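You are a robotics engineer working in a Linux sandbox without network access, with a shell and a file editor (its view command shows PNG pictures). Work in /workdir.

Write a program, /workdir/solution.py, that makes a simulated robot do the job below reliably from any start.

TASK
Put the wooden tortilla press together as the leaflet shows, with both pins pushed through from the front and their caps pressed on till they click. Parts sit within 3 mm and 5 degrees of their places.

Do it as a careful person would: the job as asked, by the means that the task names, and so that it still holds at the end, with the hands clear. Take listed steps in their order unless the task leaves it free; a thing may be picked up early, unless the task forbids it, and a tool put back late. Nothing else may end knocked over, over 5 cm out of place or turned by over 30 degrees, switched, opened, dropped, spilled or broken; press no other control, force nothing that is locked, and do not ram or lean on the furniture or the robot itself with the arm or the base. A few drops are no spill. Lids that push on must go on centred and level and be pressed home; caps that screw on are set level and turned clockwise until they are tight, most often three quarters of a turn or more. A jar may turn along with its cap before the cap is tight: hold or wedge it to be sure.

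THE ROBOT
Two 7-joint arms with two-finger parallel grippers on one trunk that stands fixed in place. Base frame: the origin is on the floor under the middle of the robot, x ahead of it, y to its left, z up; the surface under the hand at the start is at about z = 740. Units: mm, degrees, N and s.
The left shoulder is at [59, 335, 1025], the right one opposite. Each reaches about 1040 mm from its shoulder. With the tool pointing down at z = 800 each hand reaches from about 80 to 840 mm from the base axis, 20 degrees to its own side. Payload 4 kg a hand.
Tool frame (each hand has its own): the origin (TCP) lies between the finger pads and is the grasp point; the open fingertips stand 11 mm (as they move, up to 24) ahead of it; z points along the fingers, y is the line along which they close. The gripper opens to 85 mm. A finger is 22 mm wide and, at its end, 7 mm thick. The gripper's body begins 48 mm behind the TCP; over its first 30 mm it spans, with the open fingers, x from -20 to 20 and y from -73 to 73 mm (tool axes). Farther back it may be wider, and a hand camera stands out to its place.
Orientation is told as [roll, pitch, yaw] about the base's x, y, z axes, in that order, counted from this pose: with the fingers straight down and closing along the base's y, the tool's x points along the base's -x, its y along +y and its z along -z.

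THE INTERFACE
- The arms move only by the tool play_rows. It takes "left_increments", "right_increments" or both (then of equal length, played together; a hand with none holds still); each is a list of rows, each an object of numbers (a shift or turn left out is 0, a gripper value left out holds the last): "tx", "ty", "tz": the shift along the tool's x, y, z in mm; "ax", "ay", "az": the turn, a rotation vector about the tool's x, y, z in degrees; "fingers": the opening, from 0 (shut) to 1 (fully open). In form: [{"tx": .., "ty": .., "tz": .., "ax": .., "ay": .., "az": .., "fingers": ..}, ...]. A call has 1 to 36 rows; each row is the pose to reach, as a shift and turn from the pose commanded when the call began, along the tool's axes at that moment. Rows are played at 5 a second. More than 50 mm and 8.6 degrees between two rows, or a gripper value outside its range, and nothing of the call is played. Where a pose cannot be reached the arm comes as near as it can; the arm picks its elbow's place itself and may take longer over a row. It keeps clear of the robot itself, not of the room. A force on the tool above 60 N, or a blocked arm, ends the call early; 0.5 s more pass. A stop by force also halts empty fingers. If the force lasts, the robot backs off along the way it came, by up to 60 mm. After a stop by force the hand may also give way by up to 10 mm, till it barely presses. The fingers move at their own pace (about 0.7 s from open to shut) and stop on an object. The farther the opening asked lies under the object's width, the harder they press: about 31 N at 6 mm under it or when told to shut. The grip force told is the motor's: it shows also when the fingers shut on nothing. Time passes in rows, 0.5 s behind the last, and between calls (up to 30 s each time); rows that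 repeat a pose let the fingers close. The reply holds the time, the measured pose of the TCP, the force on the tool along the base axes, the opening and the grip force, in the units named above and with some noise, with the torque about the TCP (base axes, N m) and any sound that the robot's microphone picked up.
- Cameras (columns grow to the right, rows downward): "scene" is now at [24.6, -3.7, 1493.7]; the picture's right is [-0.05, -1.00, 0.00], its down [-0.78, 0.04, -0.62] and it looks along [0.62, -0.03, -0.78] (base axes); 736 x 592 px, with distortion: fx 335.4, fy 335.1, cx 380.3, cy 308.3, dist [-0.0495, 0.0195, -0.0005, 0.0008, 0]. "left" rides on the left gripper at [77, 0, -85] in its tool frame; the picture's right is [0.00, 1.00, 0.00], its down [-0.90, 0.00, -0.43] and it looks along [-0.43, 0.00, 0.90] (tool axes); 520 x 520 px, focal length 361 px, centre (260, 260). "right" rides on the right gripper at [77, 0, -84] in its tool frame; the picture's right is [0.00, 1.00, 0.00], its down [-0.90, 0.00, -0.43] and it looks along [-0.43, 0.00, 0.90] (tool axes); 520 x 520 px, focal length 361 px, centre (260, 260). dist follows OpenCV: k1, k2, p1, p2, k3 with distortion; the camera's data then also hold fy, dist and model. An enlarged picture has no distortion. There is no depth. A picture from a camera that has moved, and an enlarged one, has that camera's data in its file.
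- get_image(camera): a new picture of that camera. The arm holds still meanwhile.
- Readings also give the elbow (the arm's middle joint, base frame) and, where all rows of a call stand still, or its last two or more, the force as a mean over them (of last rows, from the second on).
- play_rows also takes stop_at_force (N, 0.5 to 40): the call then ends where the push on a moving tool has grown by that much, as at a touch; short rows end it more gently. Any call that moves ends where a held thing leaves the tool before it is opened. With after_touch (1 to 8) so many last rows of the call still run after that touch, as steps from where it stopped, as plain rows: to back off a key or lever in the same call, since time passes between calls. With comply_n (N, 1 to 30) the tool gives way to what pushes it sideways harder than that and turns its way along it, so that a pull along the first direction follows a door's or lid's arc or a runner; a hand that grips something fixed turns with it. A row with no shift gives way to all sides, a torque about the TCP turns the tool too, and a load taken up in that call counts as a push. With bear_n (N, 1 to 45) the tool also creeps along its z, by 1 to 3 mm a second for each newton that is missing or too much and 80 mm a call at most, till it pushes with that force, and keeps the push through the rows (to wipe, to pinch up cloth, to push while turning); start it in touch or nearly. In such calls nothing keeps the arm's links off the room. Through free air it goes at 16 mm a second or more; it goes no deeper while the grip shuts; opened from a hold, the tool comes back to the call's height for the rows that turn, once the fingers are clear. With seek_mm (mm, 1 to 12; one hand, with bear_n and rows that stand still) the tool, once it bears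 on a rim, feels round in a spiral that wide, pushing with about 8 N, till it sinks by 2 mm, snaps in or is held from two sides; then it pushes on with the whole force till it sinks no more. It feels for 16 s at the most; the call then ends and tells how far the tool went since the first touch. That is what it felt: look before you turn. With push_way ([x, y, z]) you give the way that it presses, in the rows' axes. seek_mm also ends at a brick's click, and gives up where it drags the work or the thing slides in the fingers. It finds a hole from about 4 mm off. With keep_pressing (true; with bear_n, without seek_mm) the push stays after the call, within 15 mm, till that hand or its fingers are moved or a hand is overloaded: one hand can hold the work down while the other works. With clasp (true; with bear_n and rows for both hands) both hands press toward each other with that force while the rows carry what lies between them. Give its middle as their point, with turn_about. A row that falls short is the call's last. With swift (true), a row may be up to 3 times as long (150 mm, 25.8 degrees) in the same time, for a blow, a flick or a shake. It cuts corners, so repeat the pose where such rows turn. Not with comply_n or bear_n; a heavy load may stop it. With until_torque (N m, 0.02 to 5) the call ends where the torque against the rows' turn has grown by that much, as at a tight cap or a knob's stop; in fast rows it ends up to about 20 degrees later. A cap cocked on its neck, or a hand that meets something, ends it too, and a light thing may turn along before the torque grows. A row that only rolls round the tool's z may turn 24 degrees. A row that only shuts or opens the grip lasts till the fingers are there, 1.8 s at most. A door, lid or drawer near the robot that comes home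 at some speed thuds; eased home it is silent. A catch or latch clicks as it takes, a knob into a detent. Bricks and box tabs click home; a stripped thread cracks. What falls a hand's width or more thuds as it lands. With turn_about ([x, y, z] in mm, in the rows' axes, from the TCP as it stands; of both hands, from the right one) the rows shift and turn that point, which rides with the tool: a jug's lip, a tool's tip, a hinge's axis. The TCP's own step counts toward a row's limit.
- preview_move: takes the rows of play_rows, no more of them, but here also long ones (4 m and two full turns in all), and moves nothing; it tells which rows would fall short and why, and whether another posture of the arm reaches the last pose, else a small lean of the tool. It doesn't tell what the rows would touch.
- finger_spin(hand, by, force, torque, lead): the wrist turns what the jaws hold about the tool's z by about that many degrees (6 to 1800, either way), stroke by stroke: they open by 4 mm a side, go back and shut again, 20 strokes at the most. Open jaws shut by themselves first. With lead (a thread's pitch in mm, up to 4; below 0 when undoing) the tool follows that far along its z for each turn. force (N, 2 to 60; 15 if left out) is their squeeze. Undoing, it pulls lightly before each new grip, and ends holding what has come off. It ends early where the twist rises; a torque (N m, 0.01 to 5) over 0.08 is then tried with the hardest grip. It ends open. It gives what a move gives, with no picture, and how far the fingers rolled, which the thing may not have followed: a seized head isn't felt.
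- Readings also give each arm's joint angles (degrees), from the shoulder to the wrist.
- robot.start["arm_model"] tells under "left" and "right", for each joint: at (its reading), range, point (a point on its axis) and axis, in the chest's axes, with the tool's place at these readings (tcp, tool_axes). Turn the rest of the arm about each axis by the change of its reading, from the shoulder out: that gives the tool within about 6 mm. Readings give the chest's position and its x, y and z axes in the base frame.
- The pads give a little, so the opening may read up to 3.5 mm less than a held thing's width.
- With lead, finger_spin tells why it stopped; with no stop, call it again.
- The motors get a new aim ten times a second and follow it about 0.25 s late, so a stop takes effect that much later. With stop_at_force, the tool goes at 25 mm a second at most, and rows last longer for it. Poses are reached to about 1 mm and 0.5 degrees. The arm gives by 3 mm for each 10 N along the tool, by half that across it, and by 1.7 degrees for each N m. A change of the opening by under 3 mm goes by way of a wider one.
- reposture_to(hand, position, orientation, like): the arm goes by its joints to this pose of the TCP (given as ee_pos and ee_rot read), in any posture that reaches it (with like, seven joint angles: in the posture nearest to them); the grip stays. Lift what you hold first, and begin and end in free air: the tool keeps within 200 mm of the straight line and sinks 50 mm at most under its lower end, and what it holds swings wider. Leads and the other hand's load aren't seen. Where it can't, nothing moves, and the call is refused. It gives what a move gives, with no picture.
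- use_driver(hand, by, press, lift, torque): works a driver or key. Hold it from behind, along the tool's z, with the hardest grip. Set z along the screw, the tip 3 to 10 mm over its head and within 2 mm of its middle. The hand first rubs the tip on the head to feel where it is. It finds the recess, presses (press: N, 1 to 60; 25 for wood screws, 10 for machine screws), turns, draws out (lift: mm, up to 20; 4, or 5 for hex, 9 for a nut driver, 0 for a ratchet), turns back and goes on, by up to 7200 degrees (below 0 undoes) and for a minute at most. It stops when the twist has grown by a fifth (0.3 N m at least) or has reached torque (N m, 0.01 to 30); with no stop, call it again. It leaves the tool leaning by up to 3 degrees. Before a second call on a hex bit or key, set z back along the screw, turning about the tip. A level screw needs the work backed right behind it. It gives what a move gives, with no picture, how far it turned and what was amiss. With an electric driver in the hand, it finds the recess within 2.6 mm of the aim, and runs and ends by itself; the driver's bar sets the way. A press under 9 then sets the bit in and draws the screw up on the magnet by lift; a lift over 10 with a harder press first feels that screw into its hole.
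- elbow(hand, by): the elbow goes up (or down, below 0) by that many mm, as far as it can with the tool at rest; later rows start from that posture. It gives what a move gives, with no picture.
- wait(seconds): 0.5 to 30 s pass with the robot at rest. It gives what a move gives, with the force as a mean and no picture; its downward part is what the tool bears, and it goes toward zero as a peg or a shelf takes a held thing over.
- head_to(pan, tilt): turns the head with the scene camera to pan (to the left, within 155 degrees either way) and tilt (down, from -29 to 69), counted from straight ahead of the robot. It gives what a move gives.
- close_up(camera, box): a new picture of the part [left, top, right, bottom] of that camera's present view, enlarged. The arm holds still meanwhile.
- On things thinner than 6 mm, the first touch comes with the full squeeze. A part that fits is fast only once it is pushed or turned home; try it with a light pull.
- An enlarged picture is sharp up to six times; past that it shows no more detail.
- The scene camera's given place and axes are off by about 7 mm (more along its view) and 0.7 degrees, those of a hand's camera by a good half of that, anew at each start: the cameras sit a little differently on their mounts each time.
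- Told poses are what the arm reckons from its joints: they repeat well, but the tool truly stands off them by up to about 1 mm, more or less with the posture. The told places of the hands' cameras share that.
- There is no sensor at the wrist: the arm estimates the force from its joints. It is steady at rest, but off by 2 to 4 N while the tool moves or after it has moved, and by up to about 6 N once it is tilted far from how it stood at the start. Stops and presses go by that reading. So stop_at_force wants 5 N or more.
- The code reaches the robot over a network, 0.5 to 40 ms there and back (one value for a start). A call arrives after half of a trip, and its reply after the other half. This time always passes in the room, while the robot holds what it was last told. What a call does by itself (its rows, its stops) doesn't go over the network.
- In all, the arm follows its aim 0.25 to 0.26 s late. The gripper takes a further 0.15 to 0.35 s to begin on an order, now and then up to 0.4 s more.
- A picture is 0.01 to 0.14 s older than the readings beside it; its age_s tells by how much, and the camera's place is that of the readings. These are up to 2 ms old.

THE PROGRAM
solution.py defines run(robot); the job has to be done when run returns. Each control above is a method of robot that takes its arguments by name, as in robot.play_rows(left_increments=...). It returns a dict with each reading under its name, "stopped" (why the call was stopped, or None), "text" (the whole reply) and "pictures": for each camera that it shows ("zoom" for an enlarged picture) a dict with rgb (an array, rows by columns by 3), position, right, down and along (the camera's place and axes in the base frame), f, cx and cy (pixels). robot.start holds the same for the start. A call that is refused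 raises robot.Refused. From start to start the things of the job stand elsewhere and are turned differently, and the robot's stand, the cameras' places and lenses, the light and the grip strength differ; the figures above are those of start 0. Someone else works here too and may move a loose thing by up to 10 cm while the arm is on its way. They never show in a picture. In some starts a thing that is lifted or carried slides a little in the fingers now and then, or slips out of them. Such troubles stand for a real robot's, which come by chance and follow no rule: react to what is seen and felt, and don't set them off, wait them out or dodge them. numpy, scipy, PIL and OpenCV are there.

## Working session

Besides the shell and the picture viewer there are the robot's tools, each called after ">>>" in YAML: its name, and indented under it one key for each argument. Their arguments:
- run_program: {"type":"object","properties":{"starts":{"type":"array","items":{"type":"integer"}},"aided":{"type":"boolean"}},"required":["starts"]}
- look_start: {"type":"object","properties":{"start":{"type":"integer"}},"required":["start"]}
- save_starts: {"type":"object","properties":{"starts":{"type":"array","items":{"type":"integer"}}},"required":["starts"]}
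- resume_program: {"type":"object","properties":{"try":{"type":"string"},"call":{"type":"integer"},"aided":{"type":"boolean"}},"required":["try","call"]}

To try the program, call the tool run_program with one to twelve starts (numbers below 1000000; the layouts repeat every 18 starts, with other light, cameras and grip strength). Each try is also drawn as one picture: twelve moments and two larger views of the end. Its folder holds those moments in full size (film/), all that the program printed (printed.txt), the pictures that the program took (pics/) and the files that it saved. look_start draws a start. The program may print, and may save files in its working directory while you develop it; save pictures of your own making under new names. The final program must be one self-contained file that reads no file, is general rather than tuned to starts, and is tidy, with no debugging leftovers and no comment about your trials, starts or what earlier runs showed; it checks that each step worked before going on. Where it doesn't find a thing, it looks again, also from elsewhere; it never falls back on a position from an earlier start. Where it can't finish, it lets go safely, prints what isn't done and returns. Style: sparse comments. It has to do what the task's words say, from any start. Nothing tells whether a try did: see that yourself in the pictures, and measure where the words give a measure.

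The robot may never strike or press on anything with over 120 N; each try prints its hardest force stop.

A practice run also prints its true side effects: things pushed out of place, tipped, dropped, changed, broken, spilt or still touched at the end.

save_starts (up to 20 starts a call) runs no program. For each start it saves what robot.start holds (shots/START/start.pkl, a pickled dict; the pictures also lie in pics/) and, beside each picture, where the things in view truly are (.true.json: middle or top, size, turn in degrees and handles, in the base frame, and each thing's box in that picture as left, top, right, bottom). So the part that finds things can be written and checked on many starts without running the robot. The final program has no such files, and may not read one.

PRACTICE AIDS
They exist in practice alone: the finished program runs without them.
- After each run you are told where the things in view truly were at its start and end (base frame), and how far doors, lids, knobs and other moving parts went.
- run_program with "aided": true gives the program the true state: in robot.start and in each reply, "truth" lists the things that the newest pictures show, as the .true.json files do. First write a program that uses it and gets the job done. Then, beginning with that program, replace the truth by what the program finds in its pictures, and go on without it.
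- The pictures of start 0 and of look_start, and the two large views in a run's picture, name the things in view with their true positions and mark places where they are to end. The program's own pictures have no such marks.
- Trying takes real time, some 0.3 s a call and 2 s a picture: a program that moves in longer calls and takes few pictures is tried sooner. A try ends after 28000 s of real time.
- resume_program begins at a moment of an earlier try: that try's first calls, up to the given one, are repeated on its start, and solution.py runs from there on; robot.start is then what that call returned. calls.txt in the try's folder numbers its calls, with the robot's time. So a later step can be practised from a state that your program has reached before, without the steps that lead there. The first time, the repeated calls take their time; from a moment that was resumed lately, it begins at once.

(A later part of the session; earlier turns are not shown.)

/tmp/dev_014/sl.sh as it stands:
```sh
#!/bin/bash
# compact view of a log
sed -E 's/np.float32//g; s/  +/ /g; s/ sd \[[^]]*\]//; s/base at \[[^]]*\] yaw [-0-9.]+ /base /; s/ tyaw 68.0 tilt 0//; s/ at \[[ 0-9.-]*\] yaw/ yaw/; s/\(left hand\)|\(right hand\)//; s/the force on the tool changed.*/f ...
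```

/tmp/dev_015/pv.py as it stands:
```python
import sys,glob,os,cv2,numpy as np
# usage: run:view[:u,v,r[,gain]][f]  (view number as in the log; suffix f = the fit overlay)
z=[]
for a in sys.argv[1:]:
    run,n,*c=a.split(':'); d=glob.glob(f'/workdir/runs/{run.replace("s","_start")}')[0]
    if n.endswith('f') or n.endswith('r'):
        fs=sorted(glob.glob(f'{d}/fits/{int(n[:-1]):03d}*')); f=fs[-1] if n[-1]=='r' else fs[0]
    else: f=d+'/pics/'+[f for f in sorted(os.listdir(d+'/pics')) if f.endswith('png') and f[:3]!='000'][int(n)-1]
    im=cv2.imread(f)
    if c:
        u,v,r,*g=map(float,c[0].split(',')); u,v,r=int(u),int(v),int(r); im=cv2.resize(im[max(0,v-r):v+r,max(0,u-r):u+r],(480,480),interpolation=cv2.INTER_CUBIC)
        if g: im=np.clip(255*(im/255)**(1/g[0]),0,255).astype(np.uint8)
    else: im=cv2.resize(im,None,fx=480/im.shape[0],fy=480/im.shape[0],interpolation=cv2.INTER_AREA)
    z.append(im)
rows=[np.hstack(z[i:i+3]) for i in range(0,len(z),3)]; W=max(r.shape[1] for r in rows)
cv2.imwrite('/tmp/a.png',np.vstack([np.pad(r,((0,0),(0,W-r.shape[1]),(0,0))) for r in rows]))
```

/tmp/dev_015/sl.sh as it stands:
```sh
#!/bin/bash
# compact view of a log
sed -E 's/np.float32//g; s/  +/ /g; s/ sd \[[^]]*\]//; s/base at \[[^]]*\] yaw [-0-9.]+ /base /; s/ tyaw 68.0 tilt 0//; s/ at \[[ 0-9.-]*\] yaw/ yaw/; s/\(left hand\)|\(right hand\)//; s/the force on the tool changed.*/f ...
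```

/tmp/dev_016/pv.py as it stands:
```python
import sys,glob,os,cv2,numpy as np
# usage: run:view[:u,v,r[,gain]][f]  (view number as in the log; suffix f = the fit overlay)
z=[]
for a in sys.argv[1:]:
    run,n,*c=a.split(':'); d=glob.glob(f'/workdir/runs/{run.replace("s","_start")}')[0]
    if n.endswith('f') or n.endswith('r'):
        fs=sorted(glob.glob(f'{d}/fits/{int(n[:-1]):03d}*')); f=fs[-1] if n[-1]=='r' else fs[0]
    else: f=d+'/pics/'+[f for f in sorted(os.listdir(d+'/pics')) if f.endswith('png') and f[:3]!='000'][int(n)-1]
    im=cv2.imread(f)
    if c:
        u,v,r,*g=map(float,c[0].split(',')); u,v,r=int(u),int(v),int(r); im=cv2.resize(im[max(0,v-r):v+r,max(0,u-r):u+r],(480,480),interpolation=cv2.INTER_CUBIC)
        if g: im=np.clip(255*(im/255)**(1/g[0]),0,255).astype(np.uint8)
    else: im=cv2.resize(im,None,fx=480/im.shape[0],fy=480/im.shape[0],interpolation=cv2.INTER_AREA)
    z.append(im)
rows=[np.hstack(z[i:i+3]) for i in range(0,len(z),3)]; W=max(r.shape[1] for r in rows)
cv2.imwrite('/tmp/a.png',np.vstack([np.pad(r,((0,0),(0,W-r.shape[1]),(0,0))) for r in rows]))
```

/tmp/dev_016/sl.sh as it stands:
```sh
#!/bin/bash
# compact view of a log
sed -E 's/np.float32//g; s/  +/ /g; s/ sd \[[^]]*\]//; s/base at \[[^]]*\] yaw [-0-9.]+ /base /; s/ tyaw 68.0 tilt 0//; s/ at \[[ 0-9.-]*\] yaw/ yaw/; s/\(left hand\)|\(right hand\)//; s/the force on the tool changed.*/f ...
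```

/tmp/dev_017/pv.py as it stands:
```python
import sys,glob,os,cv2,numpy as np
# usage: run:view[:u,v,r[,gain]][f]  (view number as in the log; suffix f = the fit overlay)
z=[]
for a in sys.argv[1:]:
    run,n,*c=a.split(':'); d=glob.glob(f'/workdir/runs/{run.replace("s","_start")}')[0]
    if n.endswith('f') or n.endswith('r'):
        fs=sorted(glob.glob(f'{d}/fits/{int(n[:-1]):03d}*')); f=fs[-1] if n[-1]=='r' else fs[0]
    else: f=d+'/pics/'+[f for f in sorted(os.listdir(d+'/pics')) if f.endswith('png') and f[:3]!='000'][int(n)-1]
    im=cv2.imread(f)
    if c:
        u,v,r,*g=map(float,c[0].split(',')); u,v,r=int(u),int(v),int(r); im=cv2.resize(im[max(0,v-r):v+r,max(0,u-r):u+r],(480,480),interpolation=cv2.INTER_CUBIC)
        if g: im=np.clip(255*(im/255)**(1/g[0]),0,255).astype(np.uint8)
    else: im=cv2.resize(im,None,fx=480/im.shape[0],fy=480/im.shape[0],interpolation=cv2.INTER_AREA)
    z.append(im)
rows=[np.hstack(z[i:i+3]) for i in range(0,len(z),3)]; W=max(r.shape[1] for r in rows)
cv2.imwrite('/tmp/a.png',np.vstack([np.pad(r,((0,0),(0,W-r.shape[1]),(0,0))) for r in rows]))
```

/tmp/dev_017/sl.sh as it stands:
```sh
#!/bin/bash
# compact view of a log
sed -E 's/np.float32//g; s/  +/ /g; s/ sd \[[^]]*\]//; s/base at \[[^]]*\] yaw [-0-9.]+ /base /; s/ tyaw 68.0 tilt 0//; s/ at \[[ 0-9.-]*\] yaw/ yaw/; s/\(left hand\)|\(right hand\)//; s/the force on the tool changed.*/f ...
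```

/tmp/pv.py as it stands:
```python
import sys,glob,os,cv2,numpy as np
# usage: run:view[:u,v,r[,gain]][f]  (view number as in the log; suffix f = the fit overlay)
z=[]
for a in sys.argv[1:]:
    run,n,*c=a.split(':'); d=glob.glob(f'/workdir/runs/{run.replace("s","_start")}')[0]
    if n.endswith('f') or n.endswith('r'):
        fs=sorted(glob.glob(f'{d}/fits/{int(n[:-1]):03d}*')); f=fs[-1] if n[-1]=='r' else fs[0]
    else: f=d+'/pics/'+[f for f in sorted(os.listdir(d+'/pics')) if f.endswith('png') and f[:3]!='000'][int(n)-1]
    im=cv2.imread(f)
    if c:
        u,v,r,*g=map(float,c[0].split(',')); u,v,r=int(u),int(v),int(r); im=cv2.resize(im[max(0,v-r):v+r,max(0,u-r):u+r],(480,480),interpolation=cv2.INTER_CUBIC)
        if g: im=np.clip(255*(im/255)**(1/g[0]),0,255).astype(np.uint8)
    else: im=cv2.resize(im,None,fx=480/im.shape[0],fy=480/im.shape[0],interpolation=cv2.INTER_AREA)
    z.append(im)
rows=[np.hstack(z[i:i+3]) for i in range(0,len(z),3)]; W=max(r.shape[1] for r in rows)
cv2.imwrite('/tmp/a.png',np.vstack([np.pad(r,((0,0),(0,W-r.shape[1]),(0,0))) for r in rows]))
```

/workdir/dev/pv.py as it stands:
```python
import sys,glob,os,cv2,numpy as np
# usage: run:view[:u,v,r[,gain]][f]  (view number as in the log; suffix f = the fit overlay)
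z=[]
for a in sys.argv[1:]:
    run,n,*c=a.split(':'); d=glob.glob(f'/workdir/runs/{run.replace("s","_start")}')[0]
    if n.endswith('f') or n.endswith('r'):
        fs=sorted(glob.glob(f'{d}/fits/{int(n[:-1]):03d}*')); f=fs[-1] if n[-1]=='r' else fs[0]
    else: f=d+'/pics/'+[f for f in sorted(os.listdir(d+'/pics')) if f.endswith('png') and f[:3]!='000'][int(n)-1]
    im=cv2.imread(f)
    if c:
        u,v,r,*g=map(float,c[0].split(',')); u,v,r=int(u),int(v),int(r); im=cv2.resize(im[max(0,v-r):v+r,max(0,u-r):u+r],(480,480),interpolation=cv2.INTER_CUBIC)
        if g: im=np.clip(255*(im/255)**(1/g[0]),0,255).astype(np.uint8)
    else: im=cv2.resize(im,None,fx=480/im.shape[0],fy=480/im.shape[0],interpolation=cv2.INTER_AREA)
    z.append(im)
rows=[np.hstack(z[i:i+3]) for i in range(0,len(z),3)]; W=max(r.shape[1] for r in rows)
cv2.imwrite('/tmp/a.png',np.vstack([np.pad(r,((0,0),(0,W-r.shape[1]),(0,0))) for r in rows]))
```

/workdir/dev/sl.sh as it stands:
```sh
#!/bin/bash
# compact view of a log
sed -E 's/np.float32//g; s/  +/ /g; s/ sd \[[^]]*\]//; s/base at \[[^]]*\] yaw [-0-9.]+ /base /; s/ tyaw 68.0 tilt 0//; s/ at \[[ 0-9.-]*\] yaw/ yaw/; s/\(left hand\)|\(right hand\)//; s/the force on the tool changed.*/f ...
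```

```bash
cd /workdir/dev; export PYTHONPATH=$PYTHONPATH:.:/tmp; ./sl.sh ../runs/018_start320/log.txt | sed -n '108,118p;140,152p;287,293p' | cut -c1-260; ls ../runs/018_start320/fits | tail -32 | head -10; cat x_log.py st.py; cat c_vis.py c_search.py
```

```text
[147 t272] fit ['left55', 'scene56'] q 0.83 [0.72 0.95] base dx [ 0 0 0 0. 0 -0.] sh 0.79/353 ERR [ 1.3 0.2 -0.6] tyaw 4.0 tilt 0
 lever post yaw -176.4 dx [0 0.1 0 0.3 0 -0.2] sh 0.93/92 ERR [ 1.2 0.4 -1.3] tyaw 4.0 tilt 0
[147 t272] VERIFY front lever post [-0.02 -0.11 -0.02] 0.35 0.93 92.0
[147 t272] === ADVANCE lid real 678 cpu 45
[147 t272] PLAN lid right 0.68 tilts 9.97 10.09 grip [121.75 0 37.9 ] [ 0.98 0 -0.17] 
[154 t293] fit ['right58'] q 0.91 [0.91] lid yaw 152.1 dx [-0.4 1.7 -0.1 0 0. 0 ] sh 0.91/250 ERR [ 0.1 -0.8 0.1] tyaw 152.0 tilt 0
[158 t302] TROUBLE the fingers missed the lid
[165 t309] review: missing lid -0.106760606 1.0
[165 t309] seek lid [0.62, 0.53, 0.34] 3 0.84
[165 t309] fit ['scene59'] q 0.84 [0.84] lid yaw 147.1 dx [-1.7 -1.4 0 0 0 -4. ] sh 0.84/296 ERR [ 0.7 -3.2 0.2] tyaw 147.0 tilt 0
[165 t309] === ADVANCE lid real 732 cpu 48
[199 t384] fit ['left74'] q 0.94 [0.94] pin yaw -13.1 dx [ 1. 1.6 0.1 0 -0.1 0.7] sh 0.94/102 ERR [ 0.4 0.9 -0.1] tyaw -104.0 tilt 90
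[199 t384] INJECT pin misgrip 2.43 -0.89
[203 t392] INJECT drop pin [ 477.55 -159.51 816.35]
[205 t395] TROUBLE the pin slipped out of the fingers
[212 t403] === ADVANCE hinge pin real 906 cpu 68
[213 t403] seek pin [0.36] 122 0.5
[213 t403] fit ['scene79'] q 0.50 [0.5] pin yaw -12.9 dx [-1. -2. -0.1 0.5 0.8 0.3] sh 0.50/35 ERR [-51.9 16.5 36.5] tyaw -148.0 tilt 94
[213 t403] PLAN hinge pin left 1.91 tilts 39.76 29.91 grip [-28.03 0 15.64] [0.87 0 0.5 ] 
[218 t420] seek pin [] 0 None
[218 t420] things changed
[218 t420] === ADVANCE hinge pin real 937 cpu 74
[221 t426] seek pin [0.45] 122 None
[224 t426] seek pin [0.45] 122 None
[420 t837] PLAN lever pin left 1.64 tilts 31.35 46.76 grip [-27.5 0 11. ] [0.71 0 0.71] 
[424 t843] seek pin [] 0 None
[424 t843] things changed
[424 t843] === ADVANCE lever pin real 1733 cpu 163
[427 t850] seek pin [0.46, 0.19] 124 0.54
[427 t850] fit ['scene163'] q 0.54 [0.54] pin yaw -25.5 dx [ 0.1 -0.4 0 0 0 -0.9] sh 0.54/30 ERR [-60.1 40.6 40. ] tyaw -148.0 tilt 94
[427 t850] PLAN lever pin left 1.65 tilts 31.35 46.76 grip [-27.5 0 11. ] [0.71 0 0.71] 
144_right_cap.jpg
145_right_base.jpg
146_scene_base.jpg
147_right_base.jpg
148_scene_base.jpg
152_left_lever.jpg
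153_left_base.jpg
154_scene_base.jpg
155_left_base.jpg
156_scene_base.jpg


import os, pickle, time
np.set_printoptions(precision=2, suppress=True, linewidth=220)
class Log:
    def __init__(s): s.f = None; s.n = 0; s.truth = None; s.t0 = time.time(); s.link = None; s.pics = True; s.calls = 0; s.verbose = False
    def note(s, *a):
        if s.f is None: s.f = open('log.txt', 'w')
        t = s.link.readings['time'] if s.link else 0
        print(f'[{s.calls} t{t:.0f}]', *[np.round(x, 2) if isinstance(x, float) else x for x in a], file=s.f, flush=True)
    def view(s, bench, view): s.n += 1; view.n = s.n; view.truth = s.truth
    def true_poses(s, kind, truth):
        out = []
        for t in truth or ():
            n = t['name'].split()[-1]
            if n == kind.name.split()[-1]: out.append(t)
        return out
    def fit(s, bench, fit, tag=''):
        parts = []
        for i, (thing, local) in enumerate(fit.poses.items()):
            P = local if thing.parent is None else thing.parent.pose @ local
            m = carry(P, thing.kind.shape.middle); txt = f'{thing.kind.name} at {m.round(1)} yaw {heading(P[:3,0]):.1f} dx {fit.x[6*i:6*i+6].round(1)} sd {fit.doubt[6*i:6*i+6].round(1)} sh {fit.share[i]:.2f}/{fit.count[:,i].sum():.0f}'
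            tr = s.true_poses(thing.kind, getattr(fit.views[0], 'truth', None))
            if tr:
                t = min(tr, key=lambda t: np.linalg.norm(t['centre'] - m)); txt += f" ERR {(m - t['centre']).round(1)} tyaw {t['yaw']} tilt {t['tilt']}"
            parts.append(txt)
        s.note('fit', tag, [f'{v.camera.name}{getattr(v,"n","")}' for v in fit.views], f'q {fit.quality:.2f}', (fit.hits.sum(1) / np.maximum(fit.count.sum(1), 1)).round(2), '\n      '.join(parts))
        if s.pics:
            os.makedirs('fits', exist_ok=True)
            for v, (pose, bodies) in zip(fit.views, fit.layout(fit.x)):
                im = np.ascontiguousarray(v.rgb[..., ::-1]).copy(); v.pose = pose; any_ = False
                for j, (sh, T) in enumerate(bodies):
                    p, w = outline(v, sh, T, fit.others + bodies[:j] + bodies[j + 1:])
                    for a, b in v.project(carry(T, p)): any_ = True; cv2.circle(im, (int(a * 16), int(b * 16)), 14, (0, 0, 255) if tag else (0, 255, 0), -1, cv2.LINE_AA, 4)
                if any_: cv2.imwrite(f'fits/{getattr(v,"n",0):03d}_{v.camera.name}_{list(fit.poses)[0].kind.name.split()[-1]}{tag[:1]}.jpg', im)
    def sight(s, bench, fit):
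        seated = list(fit.poses)[1:] + [t for t in bench.known(*fit.poses) if t.parent is bench.base]
        s.note('   sight', fit.x[[0, 1, 5]].round(1), 'shares', ' '.join(f'{t.kind.name.split()[-1]}:{a:.2f}/{n:.0f}' for t, a, n in zip([bench.base] + seated, fit.share, fit.count.sum(0))))
LOG = Log()
_call = Link.call
def _logged(self, control, **a):
    LOG.link = self
    try: r = _call(self, control, **a)
    except Trouble as t: LOG.note('REFUSED', t); raise
    LOG.calls += 1
    if r.get('truth') is not None: LOG.truth = r['truth']
    extra = [l for l in r['text'].split('\n') if l.startswith('heard') or 'out of reach' in l]
    if r.get('stopped') or extra: LOG.note('   !', control, r.get('stopped'), extra)
    return r
Link.call = _logged
import zlib, base64, traceback
cv2.setNumThreads(1)
RESUME = None
def hubs(b):
    for h in b.hands: h.hub = np.array([b.table.points[:, 0].min() + 200, 0.6 * h.arm.shoulder[1], TABLE])
def _dump(job):
    b = job.bench; T = b.things
    st = dict(LOG.start); st['pictures'] = {k: {**p, 'rgb': np.zeros_like(p['rgb'])} for k, p in st['pictures'].items()}
    d = dict(start=st, things=[(t.local, t.parent is b.base, t.tumbled, t.last_seen) for t in T], table=b.table.points, calls=LOG.calls, n=LOG.n,
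             cams=[(c.mount, c.white) for c in (b.scene, b.hands[0].camera, b.hands[1].camera)], filled={k: T.index(t) for k, t in job.filled.items()},
             begun=job.begun and T.index(job.begun), readings={k: v for k, v in b.link.readings.items() if k != 'pictures'})
    os.makedirs('state', exist_ok=True); open(f'state/{LOG.calls}.z', 'wb').write(zlib.compress(pickle.dumps(d)))
_advance = Job.advance
def _adv(self, seat):
    LOG.note('=== ADVANCE', seat.name, 'real', round(time.time() - LOG.t0), 'cpu', round(time.process_time())); _dump(self); return _advance(self, seat)
Job.advance = _adv
def run(robot):
    LOG.start = robot.start
    try:
        if RESUME:
            d = pickle.loads(zlib.decompress(base64.b64decode(RESUME))); LOG.start = d['start']; LOG.calls = d['calls']; LOG.n = d['n']
            class R:
                start = d['start']
                def __getattr__(s, k): return getattr(robot, k)
            job = Job(R()); b = job.bench; b.link.readings = d['readings']; b.table = Solid(d['table']); b.calibrated = True; hubs(b)
            for t, (l, p, tu, ls) in zip(b.things, d['things']): t.local, t.parent, t.tumbled, t.last_seen = l, b.base if p else None, tu, ls
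            for c, (m, w) in zip((b.scene, b.hands[0].camera, b.hands[1].camera), d['cams']): c.mount, c.white = m, w
            job.filled = {k: b.things[i] for k, i in d['filled'].items()}; job.begun = d['begun'] and b.things[d['begun']]
            job.ready = True
        else: job = Job(robot)
        job.run()
    except Exception:
        LOG.note(traceback.format_exc()); print(traceback.format_exc()[-900:])
    LOG.note('END real', round(time.time() - LOG.t0), 'cpu', round(time.process_time()))
import os; os.environ['OMP_NUM_THREADS']=os.environ['OPENBLAS_NUM_THREADS']='1'
from fake import *
import zlib
os.makedirs('/tmp/w',exist_ok=True); os.chdir('/tmp/w')
G=load('a_geo','b_parts','c_vis','c_search','d_kin','e_hand','f_bench','g_plan','h_job','x_log'); globals().update(G)
def state(run,calls):
    f,=glob.glob(f'/workdir/runs/{run}/state/{calls}.z'); d=pickle.loads(zlib.decompress(open(f,'rb').read()))
    class R: start=d['start']; Refused=Refused
    job=Job(R()); b=job.bench; b.link.readings=d['readings']; b.table=Solid(d['table']); b.calibrated=True; hubs(b)
    for t,(l,p,tu,ls) in zip(b.things,d['things']): t.local,t.parent,t.tumbled,t.last_seen=l,b.base if p else None,tu,ls
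    for c,(m,w) in zip((b.scene,b.hands[0].camera,b.hands[1].camera),d['cams']): c.mount,c.white=m,w
    job.filled={k:b.things[i] for k,i in d['filled'].items()}; job.begun=d['begun'] and b.things[d['begun']]
    for h in b.hands: h.aim=h.pose
    return job,b
def picture(run,name):
    f,=glob.glob(f'/workdir/runs/{run}/pics/{name}*.png'); j=json.load(open(f[:-3]+'json')); j['rgb']=np.array(Image.open(f).convert('RGB')); return j
def overlay(v,bodies,u,w,r,size=640,gain=1.0):
    im=cv2.resize(np.clip(v.rgb[w-r:w+r,u-r:u+r]*gain,0,255).astype(np.uint8),(size,size),interpolation=cv2.INTER_CUBIC); k=size/2/r
    for j,(sh,T) in enumerate(bodies):
        p,_=outline(v,sh,T,bodies[:j]+bodies[j+1:])
        for a,b in v.project(carry(T,p)): cv2.circle(im,(int(((a-u+r+.5)*k-.5)*16),int(((b-w+r+.5)*k-.5)*16)),20,(0,255,0),-1,cv2.LINE_AA,4)
    return im

# ---------------------------------------------------------------- fitting shapes to pictures

class View:
    """A picture; `told` is the camera's given pose, `screens` are the robot's parts that may hide things."""

    def __init__(self, picture, camera):
        axes = np.array([picture[k] for k in ("right", "down", "along")], float).T
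        self.told = shift(*picture["position"])
        self.told[:3, :3] = Rotation.from_matrix(axes).as_matrix()
        self.camera, self.pose, self.screens = camera, self.told @ camera.mount, []
        self.focal = np.array([picture["f"], picture.get("fy") or picture["f"]], float)
        self.centre = np.array([picture["cx"], picture["cy"]], float) - 0.5
        self.dist = picture.get("dist")
        self.rgb = np.asarray(picture["rgb"])[..., :3]
        self.size = np.array(self.rgb.shape[1::-1])
        self.smooth = cv2.GaussianBlur(self.rgb.astype(np.float32), (0, 0), 0.7)

    def project(self, points, pose=None):
        pose = self.pose if pose is None else pose
        p = (points - pose[:3, 3]) @ pose[:3, :3]
        uv = p[..., :2] / np.maximum(p[..., 2:], 5.0)
        if self.dist is not None:
            r2 = np.minimum((uv * uv).sum(-1, keepdims=True), 2.5)
            uv = uv * (1 + self.dist[0] * r2 + self.dist[1] * r2 * r2)
        return uv * self.focal + self.centre

    def rays(self, pixels):
        raw = uv = (np.asarray(pixels, float) - self.centre) / self.focal
        if self.dist is not None:
            for _ in range(5):
                r2 = np.minimum((uv * uv).sum(-1, keepdims=True), 2.5)
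                uv = raw / (1 + self.dist[0] * r2 + self.dist[1] * r2 * r2)
        return np.concatenate([uv, np.ones_like(uv[..., :1])], -1) @ self.pose[:3, :3].T

    def at_height(self, pixels, z):
        ray, eye = self.rays(pixels), self.pose[:3, 3]
        return eye + ray * ((z - eye[2]) / np.minimum(ray[..., 2:], -1e-3))

    def inside(self, pixels, border=0):
        return ((pixels >= border) & (pixels <= self.size - 1 - border)).all(-1)

    def pixels_per_mm(self, points):
        return self.focal[0] / np.maximum((points - self.pose[:3, 3]) @ self.pose[:3, 2], 20.0)


def hidden(points, eye, bodies, margin):
    out = np.zeros(len(points), bool)
    for shape, T in bodies:
        p, e = carry(inv(T), points), carry(inv(T), eye)
        way = unit(p - e)
        for solid in shape.solids:
            near = np.linalg.norm(np.cross(solid.middle - e, way), axis=1) < solid.radius + margin + 1
            near &= ~out
            if near.any():
                out[near] = solid.hides(p[near], e, margin)
    return out


def outline(view, shape, T, others=()):
    """Points of the shape's visible edges and their directions, in the shape's axes."""
    eye = carry(inv(T), view.pose[:3, 3])
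    facing = (shape.normals * unit(eye - shape.ends.mean(1))[:, None]).sum(2)
    rim = (facing.max(1) > 0) & (facing.min(1) <= 0)
    ends = shape.ends[rim | (shape.sharp & (facing.min(1) > 0.12))]
    scale = view.pixels_per_mm(carry(T, shape.middle))
    points, which = along(ends, np.clip(7.0 / scale, shape.radius / 70, 6.0))
    ways = unit(ends[:, 1] - ends[:, 0])[which]
    world = carry(T, points)
    keep = view.inside(view.project(world), 4) & ((world - view.pose[:3, 3]) @ view.pose[:3, 2] > 15)
    keep &= np.linalg.norm(np.cross(ways, unit(eye - points)), axis=1) > 0.25
    points, ways, world = points[keep], ways[keep], world[keep]
    keep = ~hidden(world, view.pose[:3, 3], [(shape, T), *others], -0.25)
    keep &= ~hidden(world, view.pose[:3, 3], view.screens, 1.5)
    return points[keep], ways[keep]


def tones(colours):
    """Brightness and two colour ratios, all logarithmic; shadows hardly show in the ratios."""
    return np.log(colours + 12) @ np.float32([[0.2, 1, 1.5], [0.2, 0, -1.5], [0.2, -1, 0]])


def profiles(view, T, points, ways, reach):
    """The picture's colours across the outline, from -reach to reach pixels."""
    pixels = view.project(carry(T, points))
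    tangent = unit(view.project(carry(T, points + 0.1 * ways)) - pixels)
    normal = tangent[:, ::-1] * (1, -1)
    offsets = np.arange(-reach, reach + 1)
    colours = 0
    for side in (-2.4, -1.2, 0, 1.2, 2.4):
        at = ((pixels + side * tangent)[:, None] + offsets[:, None] * normal[:, None]).astype(np.float32)
        colours = colours + cv2.remap(view.smooth, at, None, cv2.INTER_LINEAR, borderMode=cv2.BORDER_REPLICATE) / 5
    return pixels, normal, colours


def edge_matches(view, T, points, ways, reach_mm):
    """The picture's edge nearest to each outline point: chosen by its contrast in tone, placed at its steepest."""
    scale = view.pixels_per_mm(carry(T, points))
    reach = np.maximum(reach_mm * scale, 2.0)
    most = int(min(np.ceil(reach.max()), 70))
    pixels, normal, colours = profiles(view, T, points, ways, most + 3)
    power, steep = (np.linalg.norm(p[:, 2:] - p[:, :-2], axis=2) for p in (tones(colours), colours))
    offsets, mid = np.arange(-most, most + 1), power[:, 2:-2]
    peak = (mid >= power[:, 1:-3]) & (mid > power[:, 3:-1]) & (np.abs(offsets) <= reach[:, None])
    score = peak * np.minimum(mid, 0.3) * np.exp(-(offsets / reach[:, None]) ** 2)
    n, k = np.arange(len(points)), score.argmax(1)
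    weight = np.clip((mid[n, k] - 0.025) / 0.1, 0, 1) * (score[n, k] > 0)
    k += 1 + np.argmax([steep[n, k + i] for i in (1, 2, 3)], 0)
    a, b, c = steep[n, k - 1], steep[n, k], steep[n, k + 1]
    offset = k - 2 - most + np.clip(0.5 * (a - c) / np.minimum(a - 2 * b + c, -1e-6), -0.5, 0.5)
    return pixels + offset[:, None] * normal, normal, weight, scale


class Fit:
    """Moves shapes till their edges lie on those of the pictures.

    `layout(x)` gives, for each view, its camera pose and the (shape, pose) pairs to match;
    `spread` is how far each number of x is expected to lie from zero.
    """

    def __init__(self, views, layout, spread, others, reach):
        self.views, self.layout, self.others = views, layout, others
        self.spread = np.asarray(spread, float)
        self.x, self.doubt = np.zeros(len(spread)), self.spread.copy()
        for within in (*np.geomspace(reach, 0.8, int(3 + 2 * np.log(reach))), 0.7):
            self.improve(within)
        self.grade()

    def match(self, reach):
        matches = []
        for i, (view, (pose, bodies)) in enumerate(zip(self.views, self.layout(self.x))):
            view.pose = pose
            for j, (shape, T) in enumerate(bodies):
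                points, ways = outline(view, shape, T, self.others + bodies[:j] + bodies[j + 1:])
                if len(points):
                    matches.append((i, j, points, *edge_matches(view, T, points, ways, reach)))
        return matches

    def misses(self, x, matches):
        scene = self.layout(x)
        return np.hstack([((self.views[i].project(carry(scene[i][1][j][1], points), scene[i][0]) - found)
                           * normal).sum(1) / scale for i, j, points, found, normal, _, scale in matches])

    def improve(self, reach):
        matches = self.match(reach)
        if not matches:
            return
        sure = np.hstack([m[5] for m in matches])
        pixel = 1 / np.hstack([m[6] for m in matches])
        miss = self.misses(self.x, matches)
        free = self.spread > 0
        x, trust = self.x[free], self.spread[free] ** -2
        slope = np.stack([self.misses(self.x + 0.01 * e, matches) - miss for e in np.eye(len(free))[free]], 1) * 100
        step = np.zeros(len(x))
        for soft in (0.6, 0.4, 0.3, 0.25):
            weight = sure / (1 + ((miss + slope @ step) / np.maximum(soft * reach, 0.5 * pixel)) ** 2) ** 2
            weight /= 1 + 4 * pixel ** 2
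            normal = slope.T @ (slope * weight[:, None]) + np.diag(trust)
            step = -np.linalg.solve(normal, slope.T @ (weight * miss) + x * trust)
        self.x[free] += step
        self.doubt[free] = np.sqrt(np.diag(np.linalg.inv(normal)))

    def grade(self):
        """Per view and body, the number of outline points and how many of them lie on an edge."""
        self.count, self.hits = np.zeros((2, len(self.views), len(self.layout(self.x)[0][1])))
        for m in self.match(1.2):
            on = np.abs(self.misses(self.x, [m])) < np.maximum(0.6, 1.0 / m[6])
            self.count[m[:2]], self.hits[m[:2]] = len(on), (on * np.minimum(1, 2 * m[5])).sum()
        self.quality = self.hits.sum() / max(self.count.sum(), 20)
        self.share = self.hits.sum(0) / np.maximum(self.count.sum(0), 15)


# ---------------------------------------------------------------- searching pictures by colour

# Log ratios red/green and green/blue, counted from those of the table.
PAINTS = {"table": (0, 0), "grey": (0.26, 0.17), "pale": (0.40, 0.41), "wood": (0.61, 0.52),
          "dark": (0.60, 0.31), "red": (1.05, 0.25)}
# How much a pixel of each of those colours speaks for a surface of this paint.
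EVIDENCE = {"table": (1, -1, -1, -1, -1, -1), "any": (-1, 1, 1, 1, 1, 1), "pale": (-1, -0.4, 1, -0.8, -0.8, -1),
            "wood": (-1, -0.8, -0.4, 1, 0.2, 0), "dark": (-1, -0.5, -0.5, -0.2, 1, 0), "red": (-1, -1, -1, -0.8, 0, 1)}


def chroma(view):
    r, g, b = cv2.split(np.log(cv2.GaussianBlur(view.rgb.astype(np.float32), (0, 0), 0.8) + 4))
    return cv2.merge([r - g, g - b])


def table_colour(view):
    """The colour of the table, taken from the bluest part of the work area."""
    pixels = view.project(box(np.arange(300, 850, 6), np.arange(-500, 500, 6), (TABLE,)))
    u, v = pixels[view.inside(pixels)].astype(int).T
    colours = chroma(view)[v, u]
    warmth = colours.sum(1)
    return np.median(colours[warmth < np.percentile(warmth, 10) + 0.12], axis=0)


def silhouette(view, bodies, grow=0.0):
    """The pixels that (solid, pose) pairs cover, grown by so many mm."""
    mask = np.zeros(view.rgb.shape[:2], np.uint8)
    for solid, T in bodies:
        points = carry(T, solid.points)
        if ((points - view.pose[:3, 3]) @ view.pose[:3, 2]).max() > 10:
            hull = cv2.convexHull(np.clip(view.project(points), -3000, 3000).round().astype(np.int32))
            cv2.fillConvexPoly(mask, hull, 1)
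            if grow:
                cv2.polylines(mask, [hull], True, 1, int(np.clip(2 * grow * view.pixels_per_mm(points).min(), 1, 99)))
    return mask > 0


def solids_of(bodies):
    return [(solid, T) for shape, T in bodies for solid in shape.solids]


def paint_maps(view, white):
    """For each paint, how sure each pixel is to show it, from -1 to 1."""
    colours = chroma(view) - white
    distance = np.stack([((colours - np.float32(paint)) ** 2).sum(2) for paint in PAINTS.values()])
    likely = np.exp((distance.min(0) - distance) / 0.012)
    maps = dict(zip(EVIDENCE, np.tensordot(list(EVIDENCE.values()), likely / likely.sum(0), 1).astype(np.float32)))
    light = tones(view.smooth)[..., 0] / 0.6
    dim = np.clip((np.percentile(light, 70) - light - 0.65) / 0.3, -0.6, 1)
    maps["dark"] += dim * likely[3] / likely.sum(0)
    return maps


def stencils(pieces, T, eye, centre, step, half):
    """Per paint, weights for what the (solid, paint) pieces cover on the level of centre; and for a ring round it."""
    label = np.zeros((2 * half + 1, 2 * half + 1), np.uint8)
    names = list(dict.fromkeys(paint for _, paint in pieces))
    for solid, paint in pieces:
        rays = carry(T, solid.points) - eye
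        flat = eye + rays * ((centre[2] - eye[2]) / np.minimum(rays[:, 2:], -1.0)) - centre
        hull = cv2.convexHull(np.clip(16 * (flat[:, :2] / step + half), -9999, 9999).astype(np.int32))
        cv2.fillConvexPoly(label, hull, names.index(paint) + 1, shift=4)
    ring = (cv2.dilate(label, np.ones((7, 7))) > 0) & (label == 0)
    masks = {paint: np.float32(label == i + 1) for i, paint in enumerate(names)}
    total = sum(np.sqrt(mask.sum()) for mask in masks.values())
    inside = {paint: mask / (np.sqrt(mask.sum() + 1) * total) for paint, mask in masks.items()}
    return inside, np.float32(ring / ring.sum())


def search(view, maps, kind, lying, floor, middle, reach, allowed):
    """Scored poses where the colours look like the kind lying that way on that floor."""
    eye, shape = view.pose[:3, 3], kind.shape
    corners = carry(lying, shape.corners - shape.middle)
    z, height = floor - corners[:, 2].min(), np.ptp(corners[:, 2])
    length = np.linalg.norm(corners[:, :2], axis=1).max()
    step = max(1.5, shape.radius / 25)
    slant = (np.linalg.norm(middle[:2] - eye[:2]) + reach / 2) / max(eye[2] - z - height / 2, 50)
    half = int((length + 0.6 * height * min(slant, 2.5)) / step) + 5
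    count = int(reach / step)
    x, y = np.meshgrid(*(c + step * np.arange(-count - half, count + half + 1) for c in middle[:2]))
    grid = np.dstack([x, y, np.full_like(x, z)])
    pixels = view.project(grid).astype(np.float32)
    blur = max(0.3, 0.4 * step * view.pixels_per_mm(grid[half + count, half + count]))
    flat = {paint: cv2.remap(cv2.GaussianBlur(maps[paint], (0, 0), min(blur, 8)), pixels, None, cv2.INTER_LINEAR)
            for paint in {paint for _, paint in kind.pieces}}
    grid = grid[half:-half, half:-half]
    near = cv2.blur(np.max(list(flat.values()), 0), (5, 5))[half:-half, half:-half]
    promising = (near > -0.05) & allowed(grid) & (cv2.dilate(near, np.ones((half, half))) > 0.35)
    tile = int(np.clip(10 * step * (eye[2] - z) / height, 40, 300) / step)
    period = min([360] + [abs(heading(R[:3, 0])) for R in (lying @ S @ inv(lying) for S in kind.alike[1:])
                          if R[2, 2] > 0.99])
    found = []
    for i, j in itertools.product(range(0, len(grid), tile), repeat=2):
        rows, columns = np.nonzero(promising[i:i + tile, j:j + tile])
        if not len(rows):
            continue
        top, bottom, left, right = i + rows.min(), i + rows.max() + 1, j + columns.min(), j + columns.max() + 1
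        cells = grid[top:bottom, left:right]
        centre = cells.mean((0, 1))
        patches = {paint: m[top:bottom + 2 * half, left:right + 2 * half] for paint, m in flat.items()}
        for yaw in np.arange(0, period - 1, np.clip(np.degrees(1.8 * step / length), 4, 15)):
            local = turn(Z, yaw) @ lying @ shift(*-shape.middle)
            inside, ring = stencils(kind.pieces, shift(*centre) @ local, eye, centre, step, half)
            score = sum(cv2.matchTemplate(patches[paint], weights, cv2.TM_CCORR) for paint, weights in inside.items())
            score -= cv2.matchTemplate(np.maximum(patches[kind.pieces[0][1]], 0), ring, cv2.TM_CCORR)
            score *= promising[top:bottom, left:right]
            peaks = (score > 0.1) & (score == cv2.dilate(score, np.ones((9, 9))))
            found += [(s, shift(*p) @ local) for s, p in zip(score[peaks], cells[peaks])]
    return found
```

```bash
cd /workdir/dev; export PYTHONPATH=$PYTHONPATH:.:/tmp; ls ../runs/018_start320/fits | grep -E "^(07[4-9]|08|16[0-6])"; python3 pv.py 018s320:79f 018s320:79 018s320:163f 018s320:163 018s320:81 018s320:165
```

```text
074_left_pin.jpg
079_scene_pin.jpg
160_scene_base.jpg
163_scene_pin.jpg
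166_scene_pin.jpg
```

View /tmp/a.png

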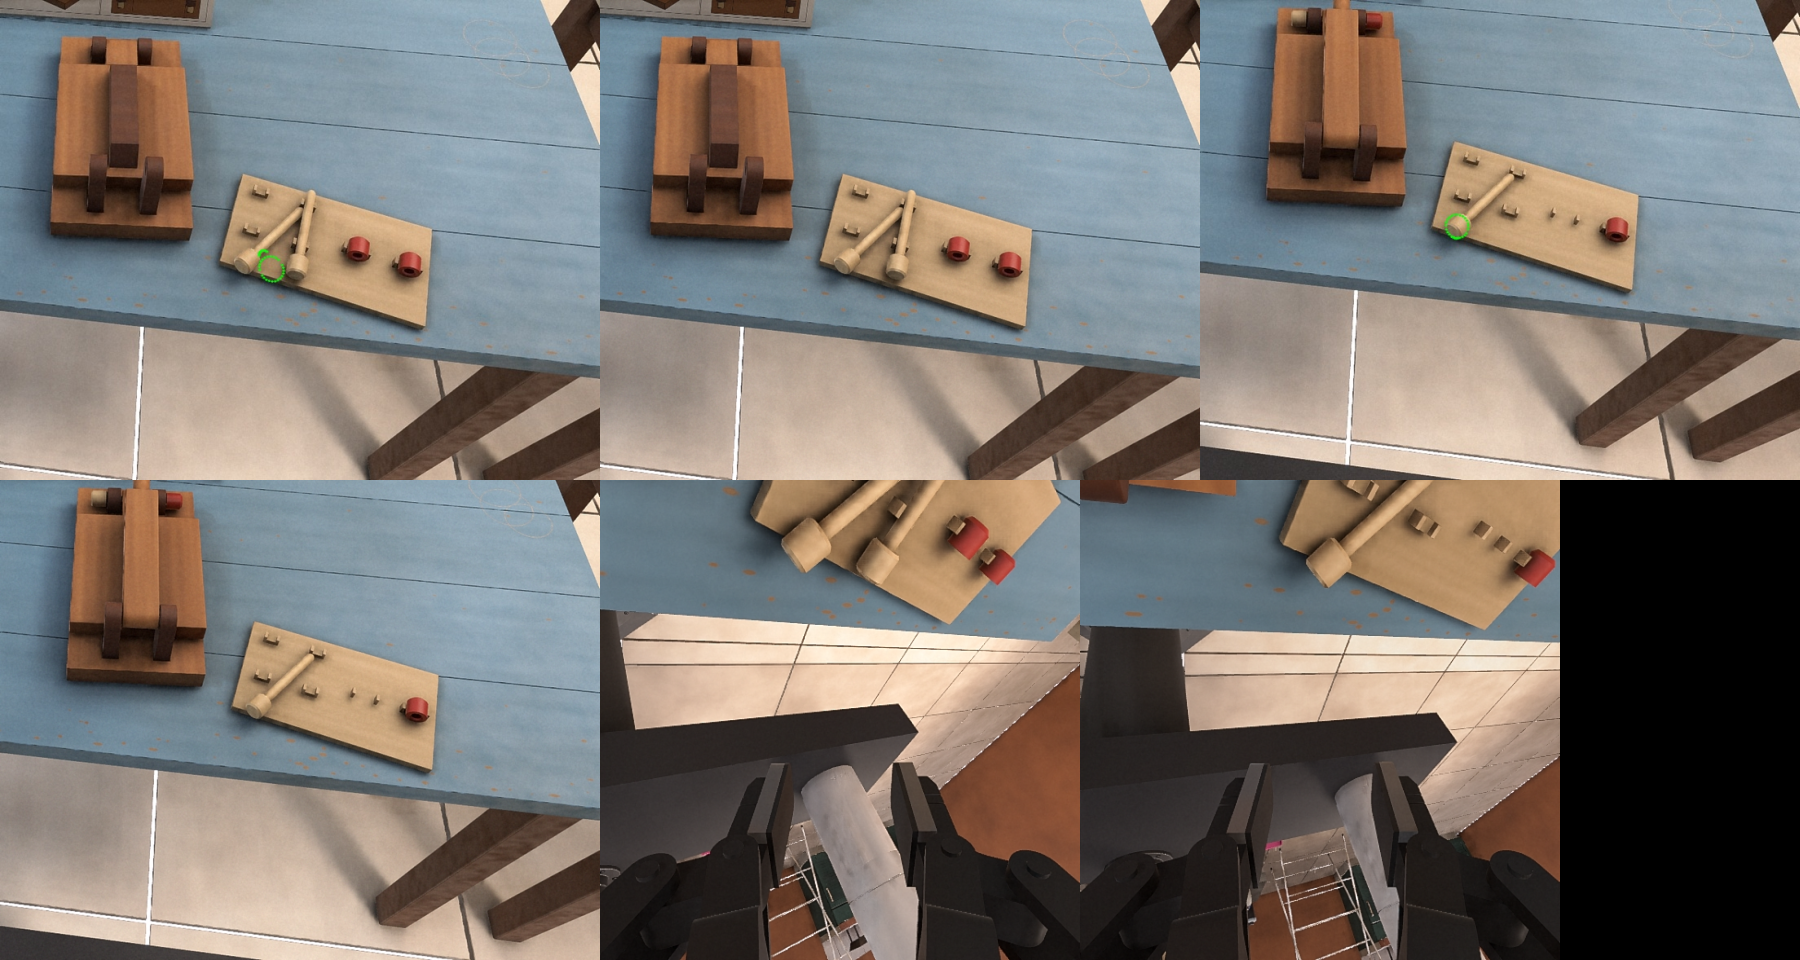

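```bash
cd /workdir/dev; for s in 307 309 311 313 315 316 317 318 319 321 322; do echo "== $s"; ./sl.sh ../runs/018_start$s/log.txt | grep -E "TROUBLE|INJECT|things changed|DRAG|DRAW|SQUARE|review|END|Trace|VERIFY .*pin" | cut -c1-130 | uniq -f2; done
```

```text
== 307
[42 t105] INJECT drop hinge block [663.48 126.43 833.99]
[44 t108] TROUBLE the hinge block slipped out of the fingers
[115 t220] INJECT offset [-2.63 0.84 0 ]
[141 t262] INJECT offset [-0.22 -1.73 0 ]
[164 t324] TROUBLE the fingers missed the lid
[170 t330] review: missing lid -0.23636614 1.0
[199 t396] INJECT pin misgrip -2.13 -1.89
[237 t457] VERIFY hinge pin [-0.48 -0.26 -0.51] 0.22 0.9 81.0
[284 t558] SQUARE lid 0.16 [-0.37 0.04 0.4 ] 0.38
[295 t587] INJECT drop lever [541.16 342.08 826.52]
[297 t590] TROUBLE the lever slipped out of the fingers
[335 t678] INJECT pin misgrip -4.8 -1.53
[372 t730] VERIFY lever pin [-0.13 -0.38 -0.62] 0.24 0.91 72.0
[418 t832] SQUARE lever 0.05 [-0.83 0.45 -0.07] 0.51
[424 t838] END real 1722 cpu 165
== 309
[70 t139] INJECT offset [-0.28 2.93 0 ]
[87 t164] TROUBLE the lever post slipped out of the fingers
[88 t165] TROUBLE in recovery the left hand did not get there: stopped in row 1 : the held thing left the tool; the commanded pose
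[100 t184] things changed
[118 t213] INJECT offset [-2.32 -0.22 0 ]
[142 t261] INJECT offset [-0.28 -2.54 0 ]
[158 t290] INJECT drop lid [ 609.25 -376.43 861.11]
[160 t293] TROUBLE the lid slipped out of the fingers
[197 t371] INJECT pin misgrip 4.55 0.25
[220 t405] INJECT jam
[224 t414] TROUBLE pretended jam
[238 t449] VERIFY hinge pin [ 0.55 -37.92 0.22] 0.62 0.92 74.0
[276 t505] VERIFY hinge pin [ 0.2 -0.06 0.24] 0.02 0.93 102.0
[316 t590] INJECT skew lid 2.3
[334 t625] SQUARE lid 3.16 [ 0.23 -1.25 0.84] 2.52
[348 t648] SQUARE lid 1.05 [0.47 0.85 0.39] 0.24
[358 t668] INJECT drop lever [421.92 226.51 798.42]
[360 t672] TROUBLE the lever slipped out of the fingers
[398 t746] INJECT pin misgrip 4.33 -0.48
[434 t802] VERIFY lever pin [ 0.3 -0.67 -0.6 ] 0.77 0.81 142.0
[480 t913] SQUARE lever 1.14 [-0.42 0.18 -0.04] 0.59
[485 t918] END real 1886 cpu 207
== 311
[40 t94] INJECT drop hinge block [443.86 -89.02 830.31]
[42 t97] TROUBLE the hinge block slipped out of the fingers
[84 t182] INJECT drop hinge block [533.02 386.9 876.02]
[86 t185] TROUBLE the hinge block slipped out of the fingers
[126 t255] INJECT offset [-0.05 3.11 0 ]
[143 t297] INJECT drop lever post [598.19 414.91 836.64]
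[145 t300] TROUBLE the lever post slipped out of the fingers
[168 t340] INJECT offset [-2.05 0.35 0 ]
[228 t447] INJECT pin misgrip -4.2 0.71
[266 t508] VERIFY hinge pin [ 0.18 -0.34 -0.28] 0.32 0.95 85.0
[276 t536] TROUBLE the cap slipped out of the fingers
[277 t537] TROUBLE in recovery the right hand did not get there: stopped in row 5 : the held thing left the tool; the commanded po
[292 t570] TROUBLE the fingers missed the cap
[341 t675] SQUARE lid 0.16 [-0.18 0.45 -0.55] 0.38
[371 t736] INJECT pin misgrip -4.14 -1.14
[410 t803] VERIFY lever pin [ 0.49 -0.35 -0.55] 0.4 0.88 133.0
[421 t829] TROUBLE the cap slipped out of the fingers
[422 t831] TROUBLE in recovery the right hand did not get there: stopped in row 5 : the held thing left the tool; the commanded po
[464 t918] SQUARE lever 0.83 [-0.04 0.07 -0.43] 0.43
[470 t925] END real 1794 cpu 170
== 313
[40 t110] INJECT drop hinge block [577.61 403.44 809.49]
[42 t113] TROUBLE the hinge block slipped out of the fingers
[66 t153] INJECT offset [ 0.68 -2.04 0 ]
[91 t193] INJECT offset [-0.71 1.89 0 ]
[143 t287] INJECT offset [1.8 1.82 0 ]
[179 t382] INJECT pin misgrip -2.89 0.8
[216 t436] VERIFY hinge pin [-0.29 -0.51 -0.42] 0.43 0.85 126.0
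[236 t484] INJECT drop cap [ 570.47 -359.9 834.36]
[238 t487] TROUBLE the cap slipped out of the fingers
[281 t584] SQUARE lid 0.09 [-0.13 -0.02 0.46] 0.22
[352 t698] VERIFY lever pin [ 0.38 -0.81 -0.24] 0.78 0.9 119.0
[400 t815] SQUARE lever 0.26 [ 0.66 -1.12 -0.15] 0.74
[406 t822] END real 1738 cpu 159
== 315
[41 t112] INJECT drop hinge block [614.76 195.88 819.99]
[43 t115] TROUBLE the hinge block slipped out of the fingers
[77 t184] TROUBLE in recovery the right hand did not get there: stopped in row 2 : the held thing left the tool; the commanded pos
[93 t221] TROUBLE the hinge block slipped out of the fingers
[94 t222] TROUBLE in recovery the right hand did not get there: stopped in row 3 : the held thing left the tool; the commanded pos
[109 t263] TROUBLE the fingers missed the hinge block
[115 t269] review: missing hinge block -0.999791 1.0
[168 t404] INJECT drop hinge block [841.9 314.25 813.21]
[170 t408] TROUBLE the hinge block slipped out of the fingers
[232 t540] TROUBLE the lever post slipped out of the fingers
[334 t735] INJECT pin misgrip -2.94 -0.5
[339 t745] INJECT drop pin [ 574.9 -185.04 818.26]
[341 t748] TROUBLE the pin slipped out of the fingers
[353 t772] INJECT pin misgrip -3.65 0.4
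[390 t844] VERIFY hinge pin [-0.41 0.06 -0.65] 0.36 0.74 116.0
[404 t875] DRAW [-75. 15. 0.] ('right', np.float64(0.6038423360754092))
[419 t922] TROUBLE the base is not where it was
[461 t1010] SQUARE lid 7.24 [-1.19 -0.21 -0.12] 4.06
[475 t1027] SQUARE lid 0.3 [-1.03 0.92 -0.55] 0.45
[486 t1048] INJECT drop lever [652.95 124.08 817.42]
[488 t1052] TROUBLE the lever slipped out of the fingers
[530 t1140] INJECT pin misgrip 4.69 -0.71
[557 t1186] INJECT jam
[561 t1198] TROUBLE pretended jam
[575 t1222] VERIFY lever pin [ 0.14 -37.67 0.3 ] 0.24 0.89 61.0
[614 t1289] VERIFY lever pin [ 0.48 0.38 -0.87] 0.73 0.82 121.0
[660 t1391] SQUARE lever 0.28 [ 0.59 -0.02 -0.34] 0.31
[666 t1396] END real 2584 cpu 324
== 316
[70 t138] INJECT offset [-2.9 -0.22 0 ]
[94 t185] INJECT offset [-1.6 0.55 0 ]
[109 t217] INJECT drop lever post [522.94 217.25 836.79]
[111 t220] TROUBLE the lever post slipped out of the fingers
[151 t294] INJECT drop lid [ 562.11 -136.26 838.98]
[153 t297] TROUBLE the lid slipped out of the fingers
[189 t382] INJECT pin misgrip -2.62 -0.78
[228 t454] VERIFY hinge pin [-0.07 0.08 0.18] 0.19 0.91 77.0
[276 t566] SQUARE lid 0.9 [-1.93 0.72 0.42] 0.34
[312 t653] INJECT drop pin [ 357.01 -224.46 795.84]
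[314 t656] TROUBLE the pin slipped out of the fingers
[334 t706] things changed
[337 t722] INJECT pin misgrip 4.02 -1.96
[376 t790] VERIFY lever pin [ 0.15 -0.75 -0.36] 0.4 0.97 107.0
[423 t908] SQUARE lever 0.01 [ 1.39 -1. -0.68] 0.49
[429 t916] END real 1846 cpu 199
== 317
[50 t115] INJECT offset [-2.9 0.51 0 ]
[192 t370] VERIFY hinge pin [-0.12 0.37 -0.16] 0.29 0.84 122.0
[214 t421] INJECT drop cap [ 809.32 -219.68 834.32]
[216 t424] TROUBLE the cap slipped out of the fingers
[278 t607] SQUARE lid 0.26 [-0.36 0.63 0.58] 0.4
[289 t628] INJECT drop lever [641.04 175.65 797.97]
[291 t632] TROUBLE the lever slipped out of the fingers
[332 t720] INJECT pin misgrip -3.12 -1.49
[369 t788] VERIFY lever pin [-0.07 -0.22 -0.14] 0.08 0.83 67.0
[391 t846] INJECT drop cap [ 652.15 -397.57 807.54]
[393 t849] TROUBLE the cap slipped out of the fingers
[426 t924] TROUBLE there is no cap in sight
[645 t1450] END real 2680 cpu 312
== 318
[41 t98] INJECT drop hinge block [439.25 163.94 809.81]
[43 t101] TROUBLE the hinge block slipped out of the fingers
[136 t282] INJECT drop lever post [688.42 88.9 836.46]
[138 t286] TROUBLE the lever post slipped out of the fingers
[163 t322] INJECT offset [ 2.07 -0.02 0 ]
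[181 t373] INJECT drop lid [ 708.69 -273.22 846.1 ]
[183 t376] TROUBLE the lid slipped out of the fingers
[272 t530] VERIFY hinge pin [ 0.43 -0.2 -0.3 ] 0.14 0.91 132.0
[292 t577] INJECT drop cap [ 538.98 -411.12 796.35]
[294 t580] TROUBLE the cap slipped out of the fingers
[335 t663] SQUARE lid 0.31 [ 0.09 -0.29 0.11] 0.16
[371 t738] INJECT pin misgrip -4.46 -1.71
[410 t804] VERIFY lever pin [ 0.14 -0.45 -0.73] 0.36 0.77 122.0
[451 t903] INJECT skew lever -1.88
[470 t934] SQUARE lever 5.58 [-0.05 1.15 -0.12] 1.97
[484 t950] SQUARE lever 0.95 [0.16 0.28 0.23] 0.37
[490 t957] END real 1949 cpu 171
== 319
[63 t140] INJECT drop hinge block [413.46 -71.69 809.69]
[65 t143] TROUBLE the hinge block slipped out of the fingers
[90 t189] INJECT offset [-1.39 -0.64 0 ]
[212 t422] INJECT jam
[216 t431] TROUBLE pretended jam
[229 t458] VERIFY hinge pin [ 0.07 -40.61 0.26] 0.45 0.77 62.0
[272 t521] VERIFY hinge pin [ 0.41 -0.17 -0.47] 0.3 0.83 102.0
[331 t675] INJECT skew lid -1.22
[350 t708] SQUARE lid 0.6 [1.05 1.3 0.39] 1.11
[402 t814] TROUBLE the left hand did not get there: out of reach
[449 t902] INJECT pin misgrip 2.63 -0.48
[484 t952] VERIFY lever pin [ 0.41 -0.09 -0.25] 0.51 0.82 144.0
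[526 t1043] INJECT skew lever -1.78
[546 t1076] SQUARE lever 5.65 [0.09 0.2 0.16] 2.42
[560 t1096] SQUARE lever 0.27 [ 0.27 -0.35 0.1 ] 0.17
[566 t1101] END real 2253 cpu 245
== 321
[48 t108] INJECT offset [ 0.45 -1.7 0 ]
[63 t132] INJECT drop hinge block [287.21 179.21 809.8 ]
[65 t135] TROUBLE the hinge block slipped out of the fingers
[211 t378] VERIFY hinge pin [ 0 0.37 -0.01] 0.14 0.91 104.0
[262 t500] SQUARE lid 0.27 [ 0.22 -0.57 1.1 ] 0.44
[294 t557] INJECT pin misgrip 3.41 0.33
[330 t619] VERIFY lever pin [-0.33 -0.52 -0.49] 0.36 0.83 78.0
[372 t736] INJECT skew lever 2.37
[392 t771] SQUARE lever 4.73 [-0.37 -0.43 0.54] 1.91
[406 t793] SQUARE lever 0.49 [-0.45 -0.16 0.4 ] 0.26
[412 t799] END real 1750 cpu 165
== 322
[176 t337] INJECT jam
[180 t346] TROUBLE pretended jam
[193 t372] VERIFY hinge pin [ 0.29 -38.21 -0.11] 0.55 0.83 50.0
[231 t428] VERIFY hinge pin [-0.85 -0.09 -0.04] 0.08 0.95 64.0
[293 t560] SQUARE lid 0.55 [-0.1 -0.37 0.52] 0.34
[325 t624] INJECT pin misgrip 3.02 0.4
[360 t682] VERIFY lever pin [ 0.13 -0.11 -0.3 ] 0.25 0.76 132.0
[406 t798] SQUARE lever 1.08 [ 0.29 -0.75 0.09] 0.82
[412 t804] END real 1707 cpu 166
```

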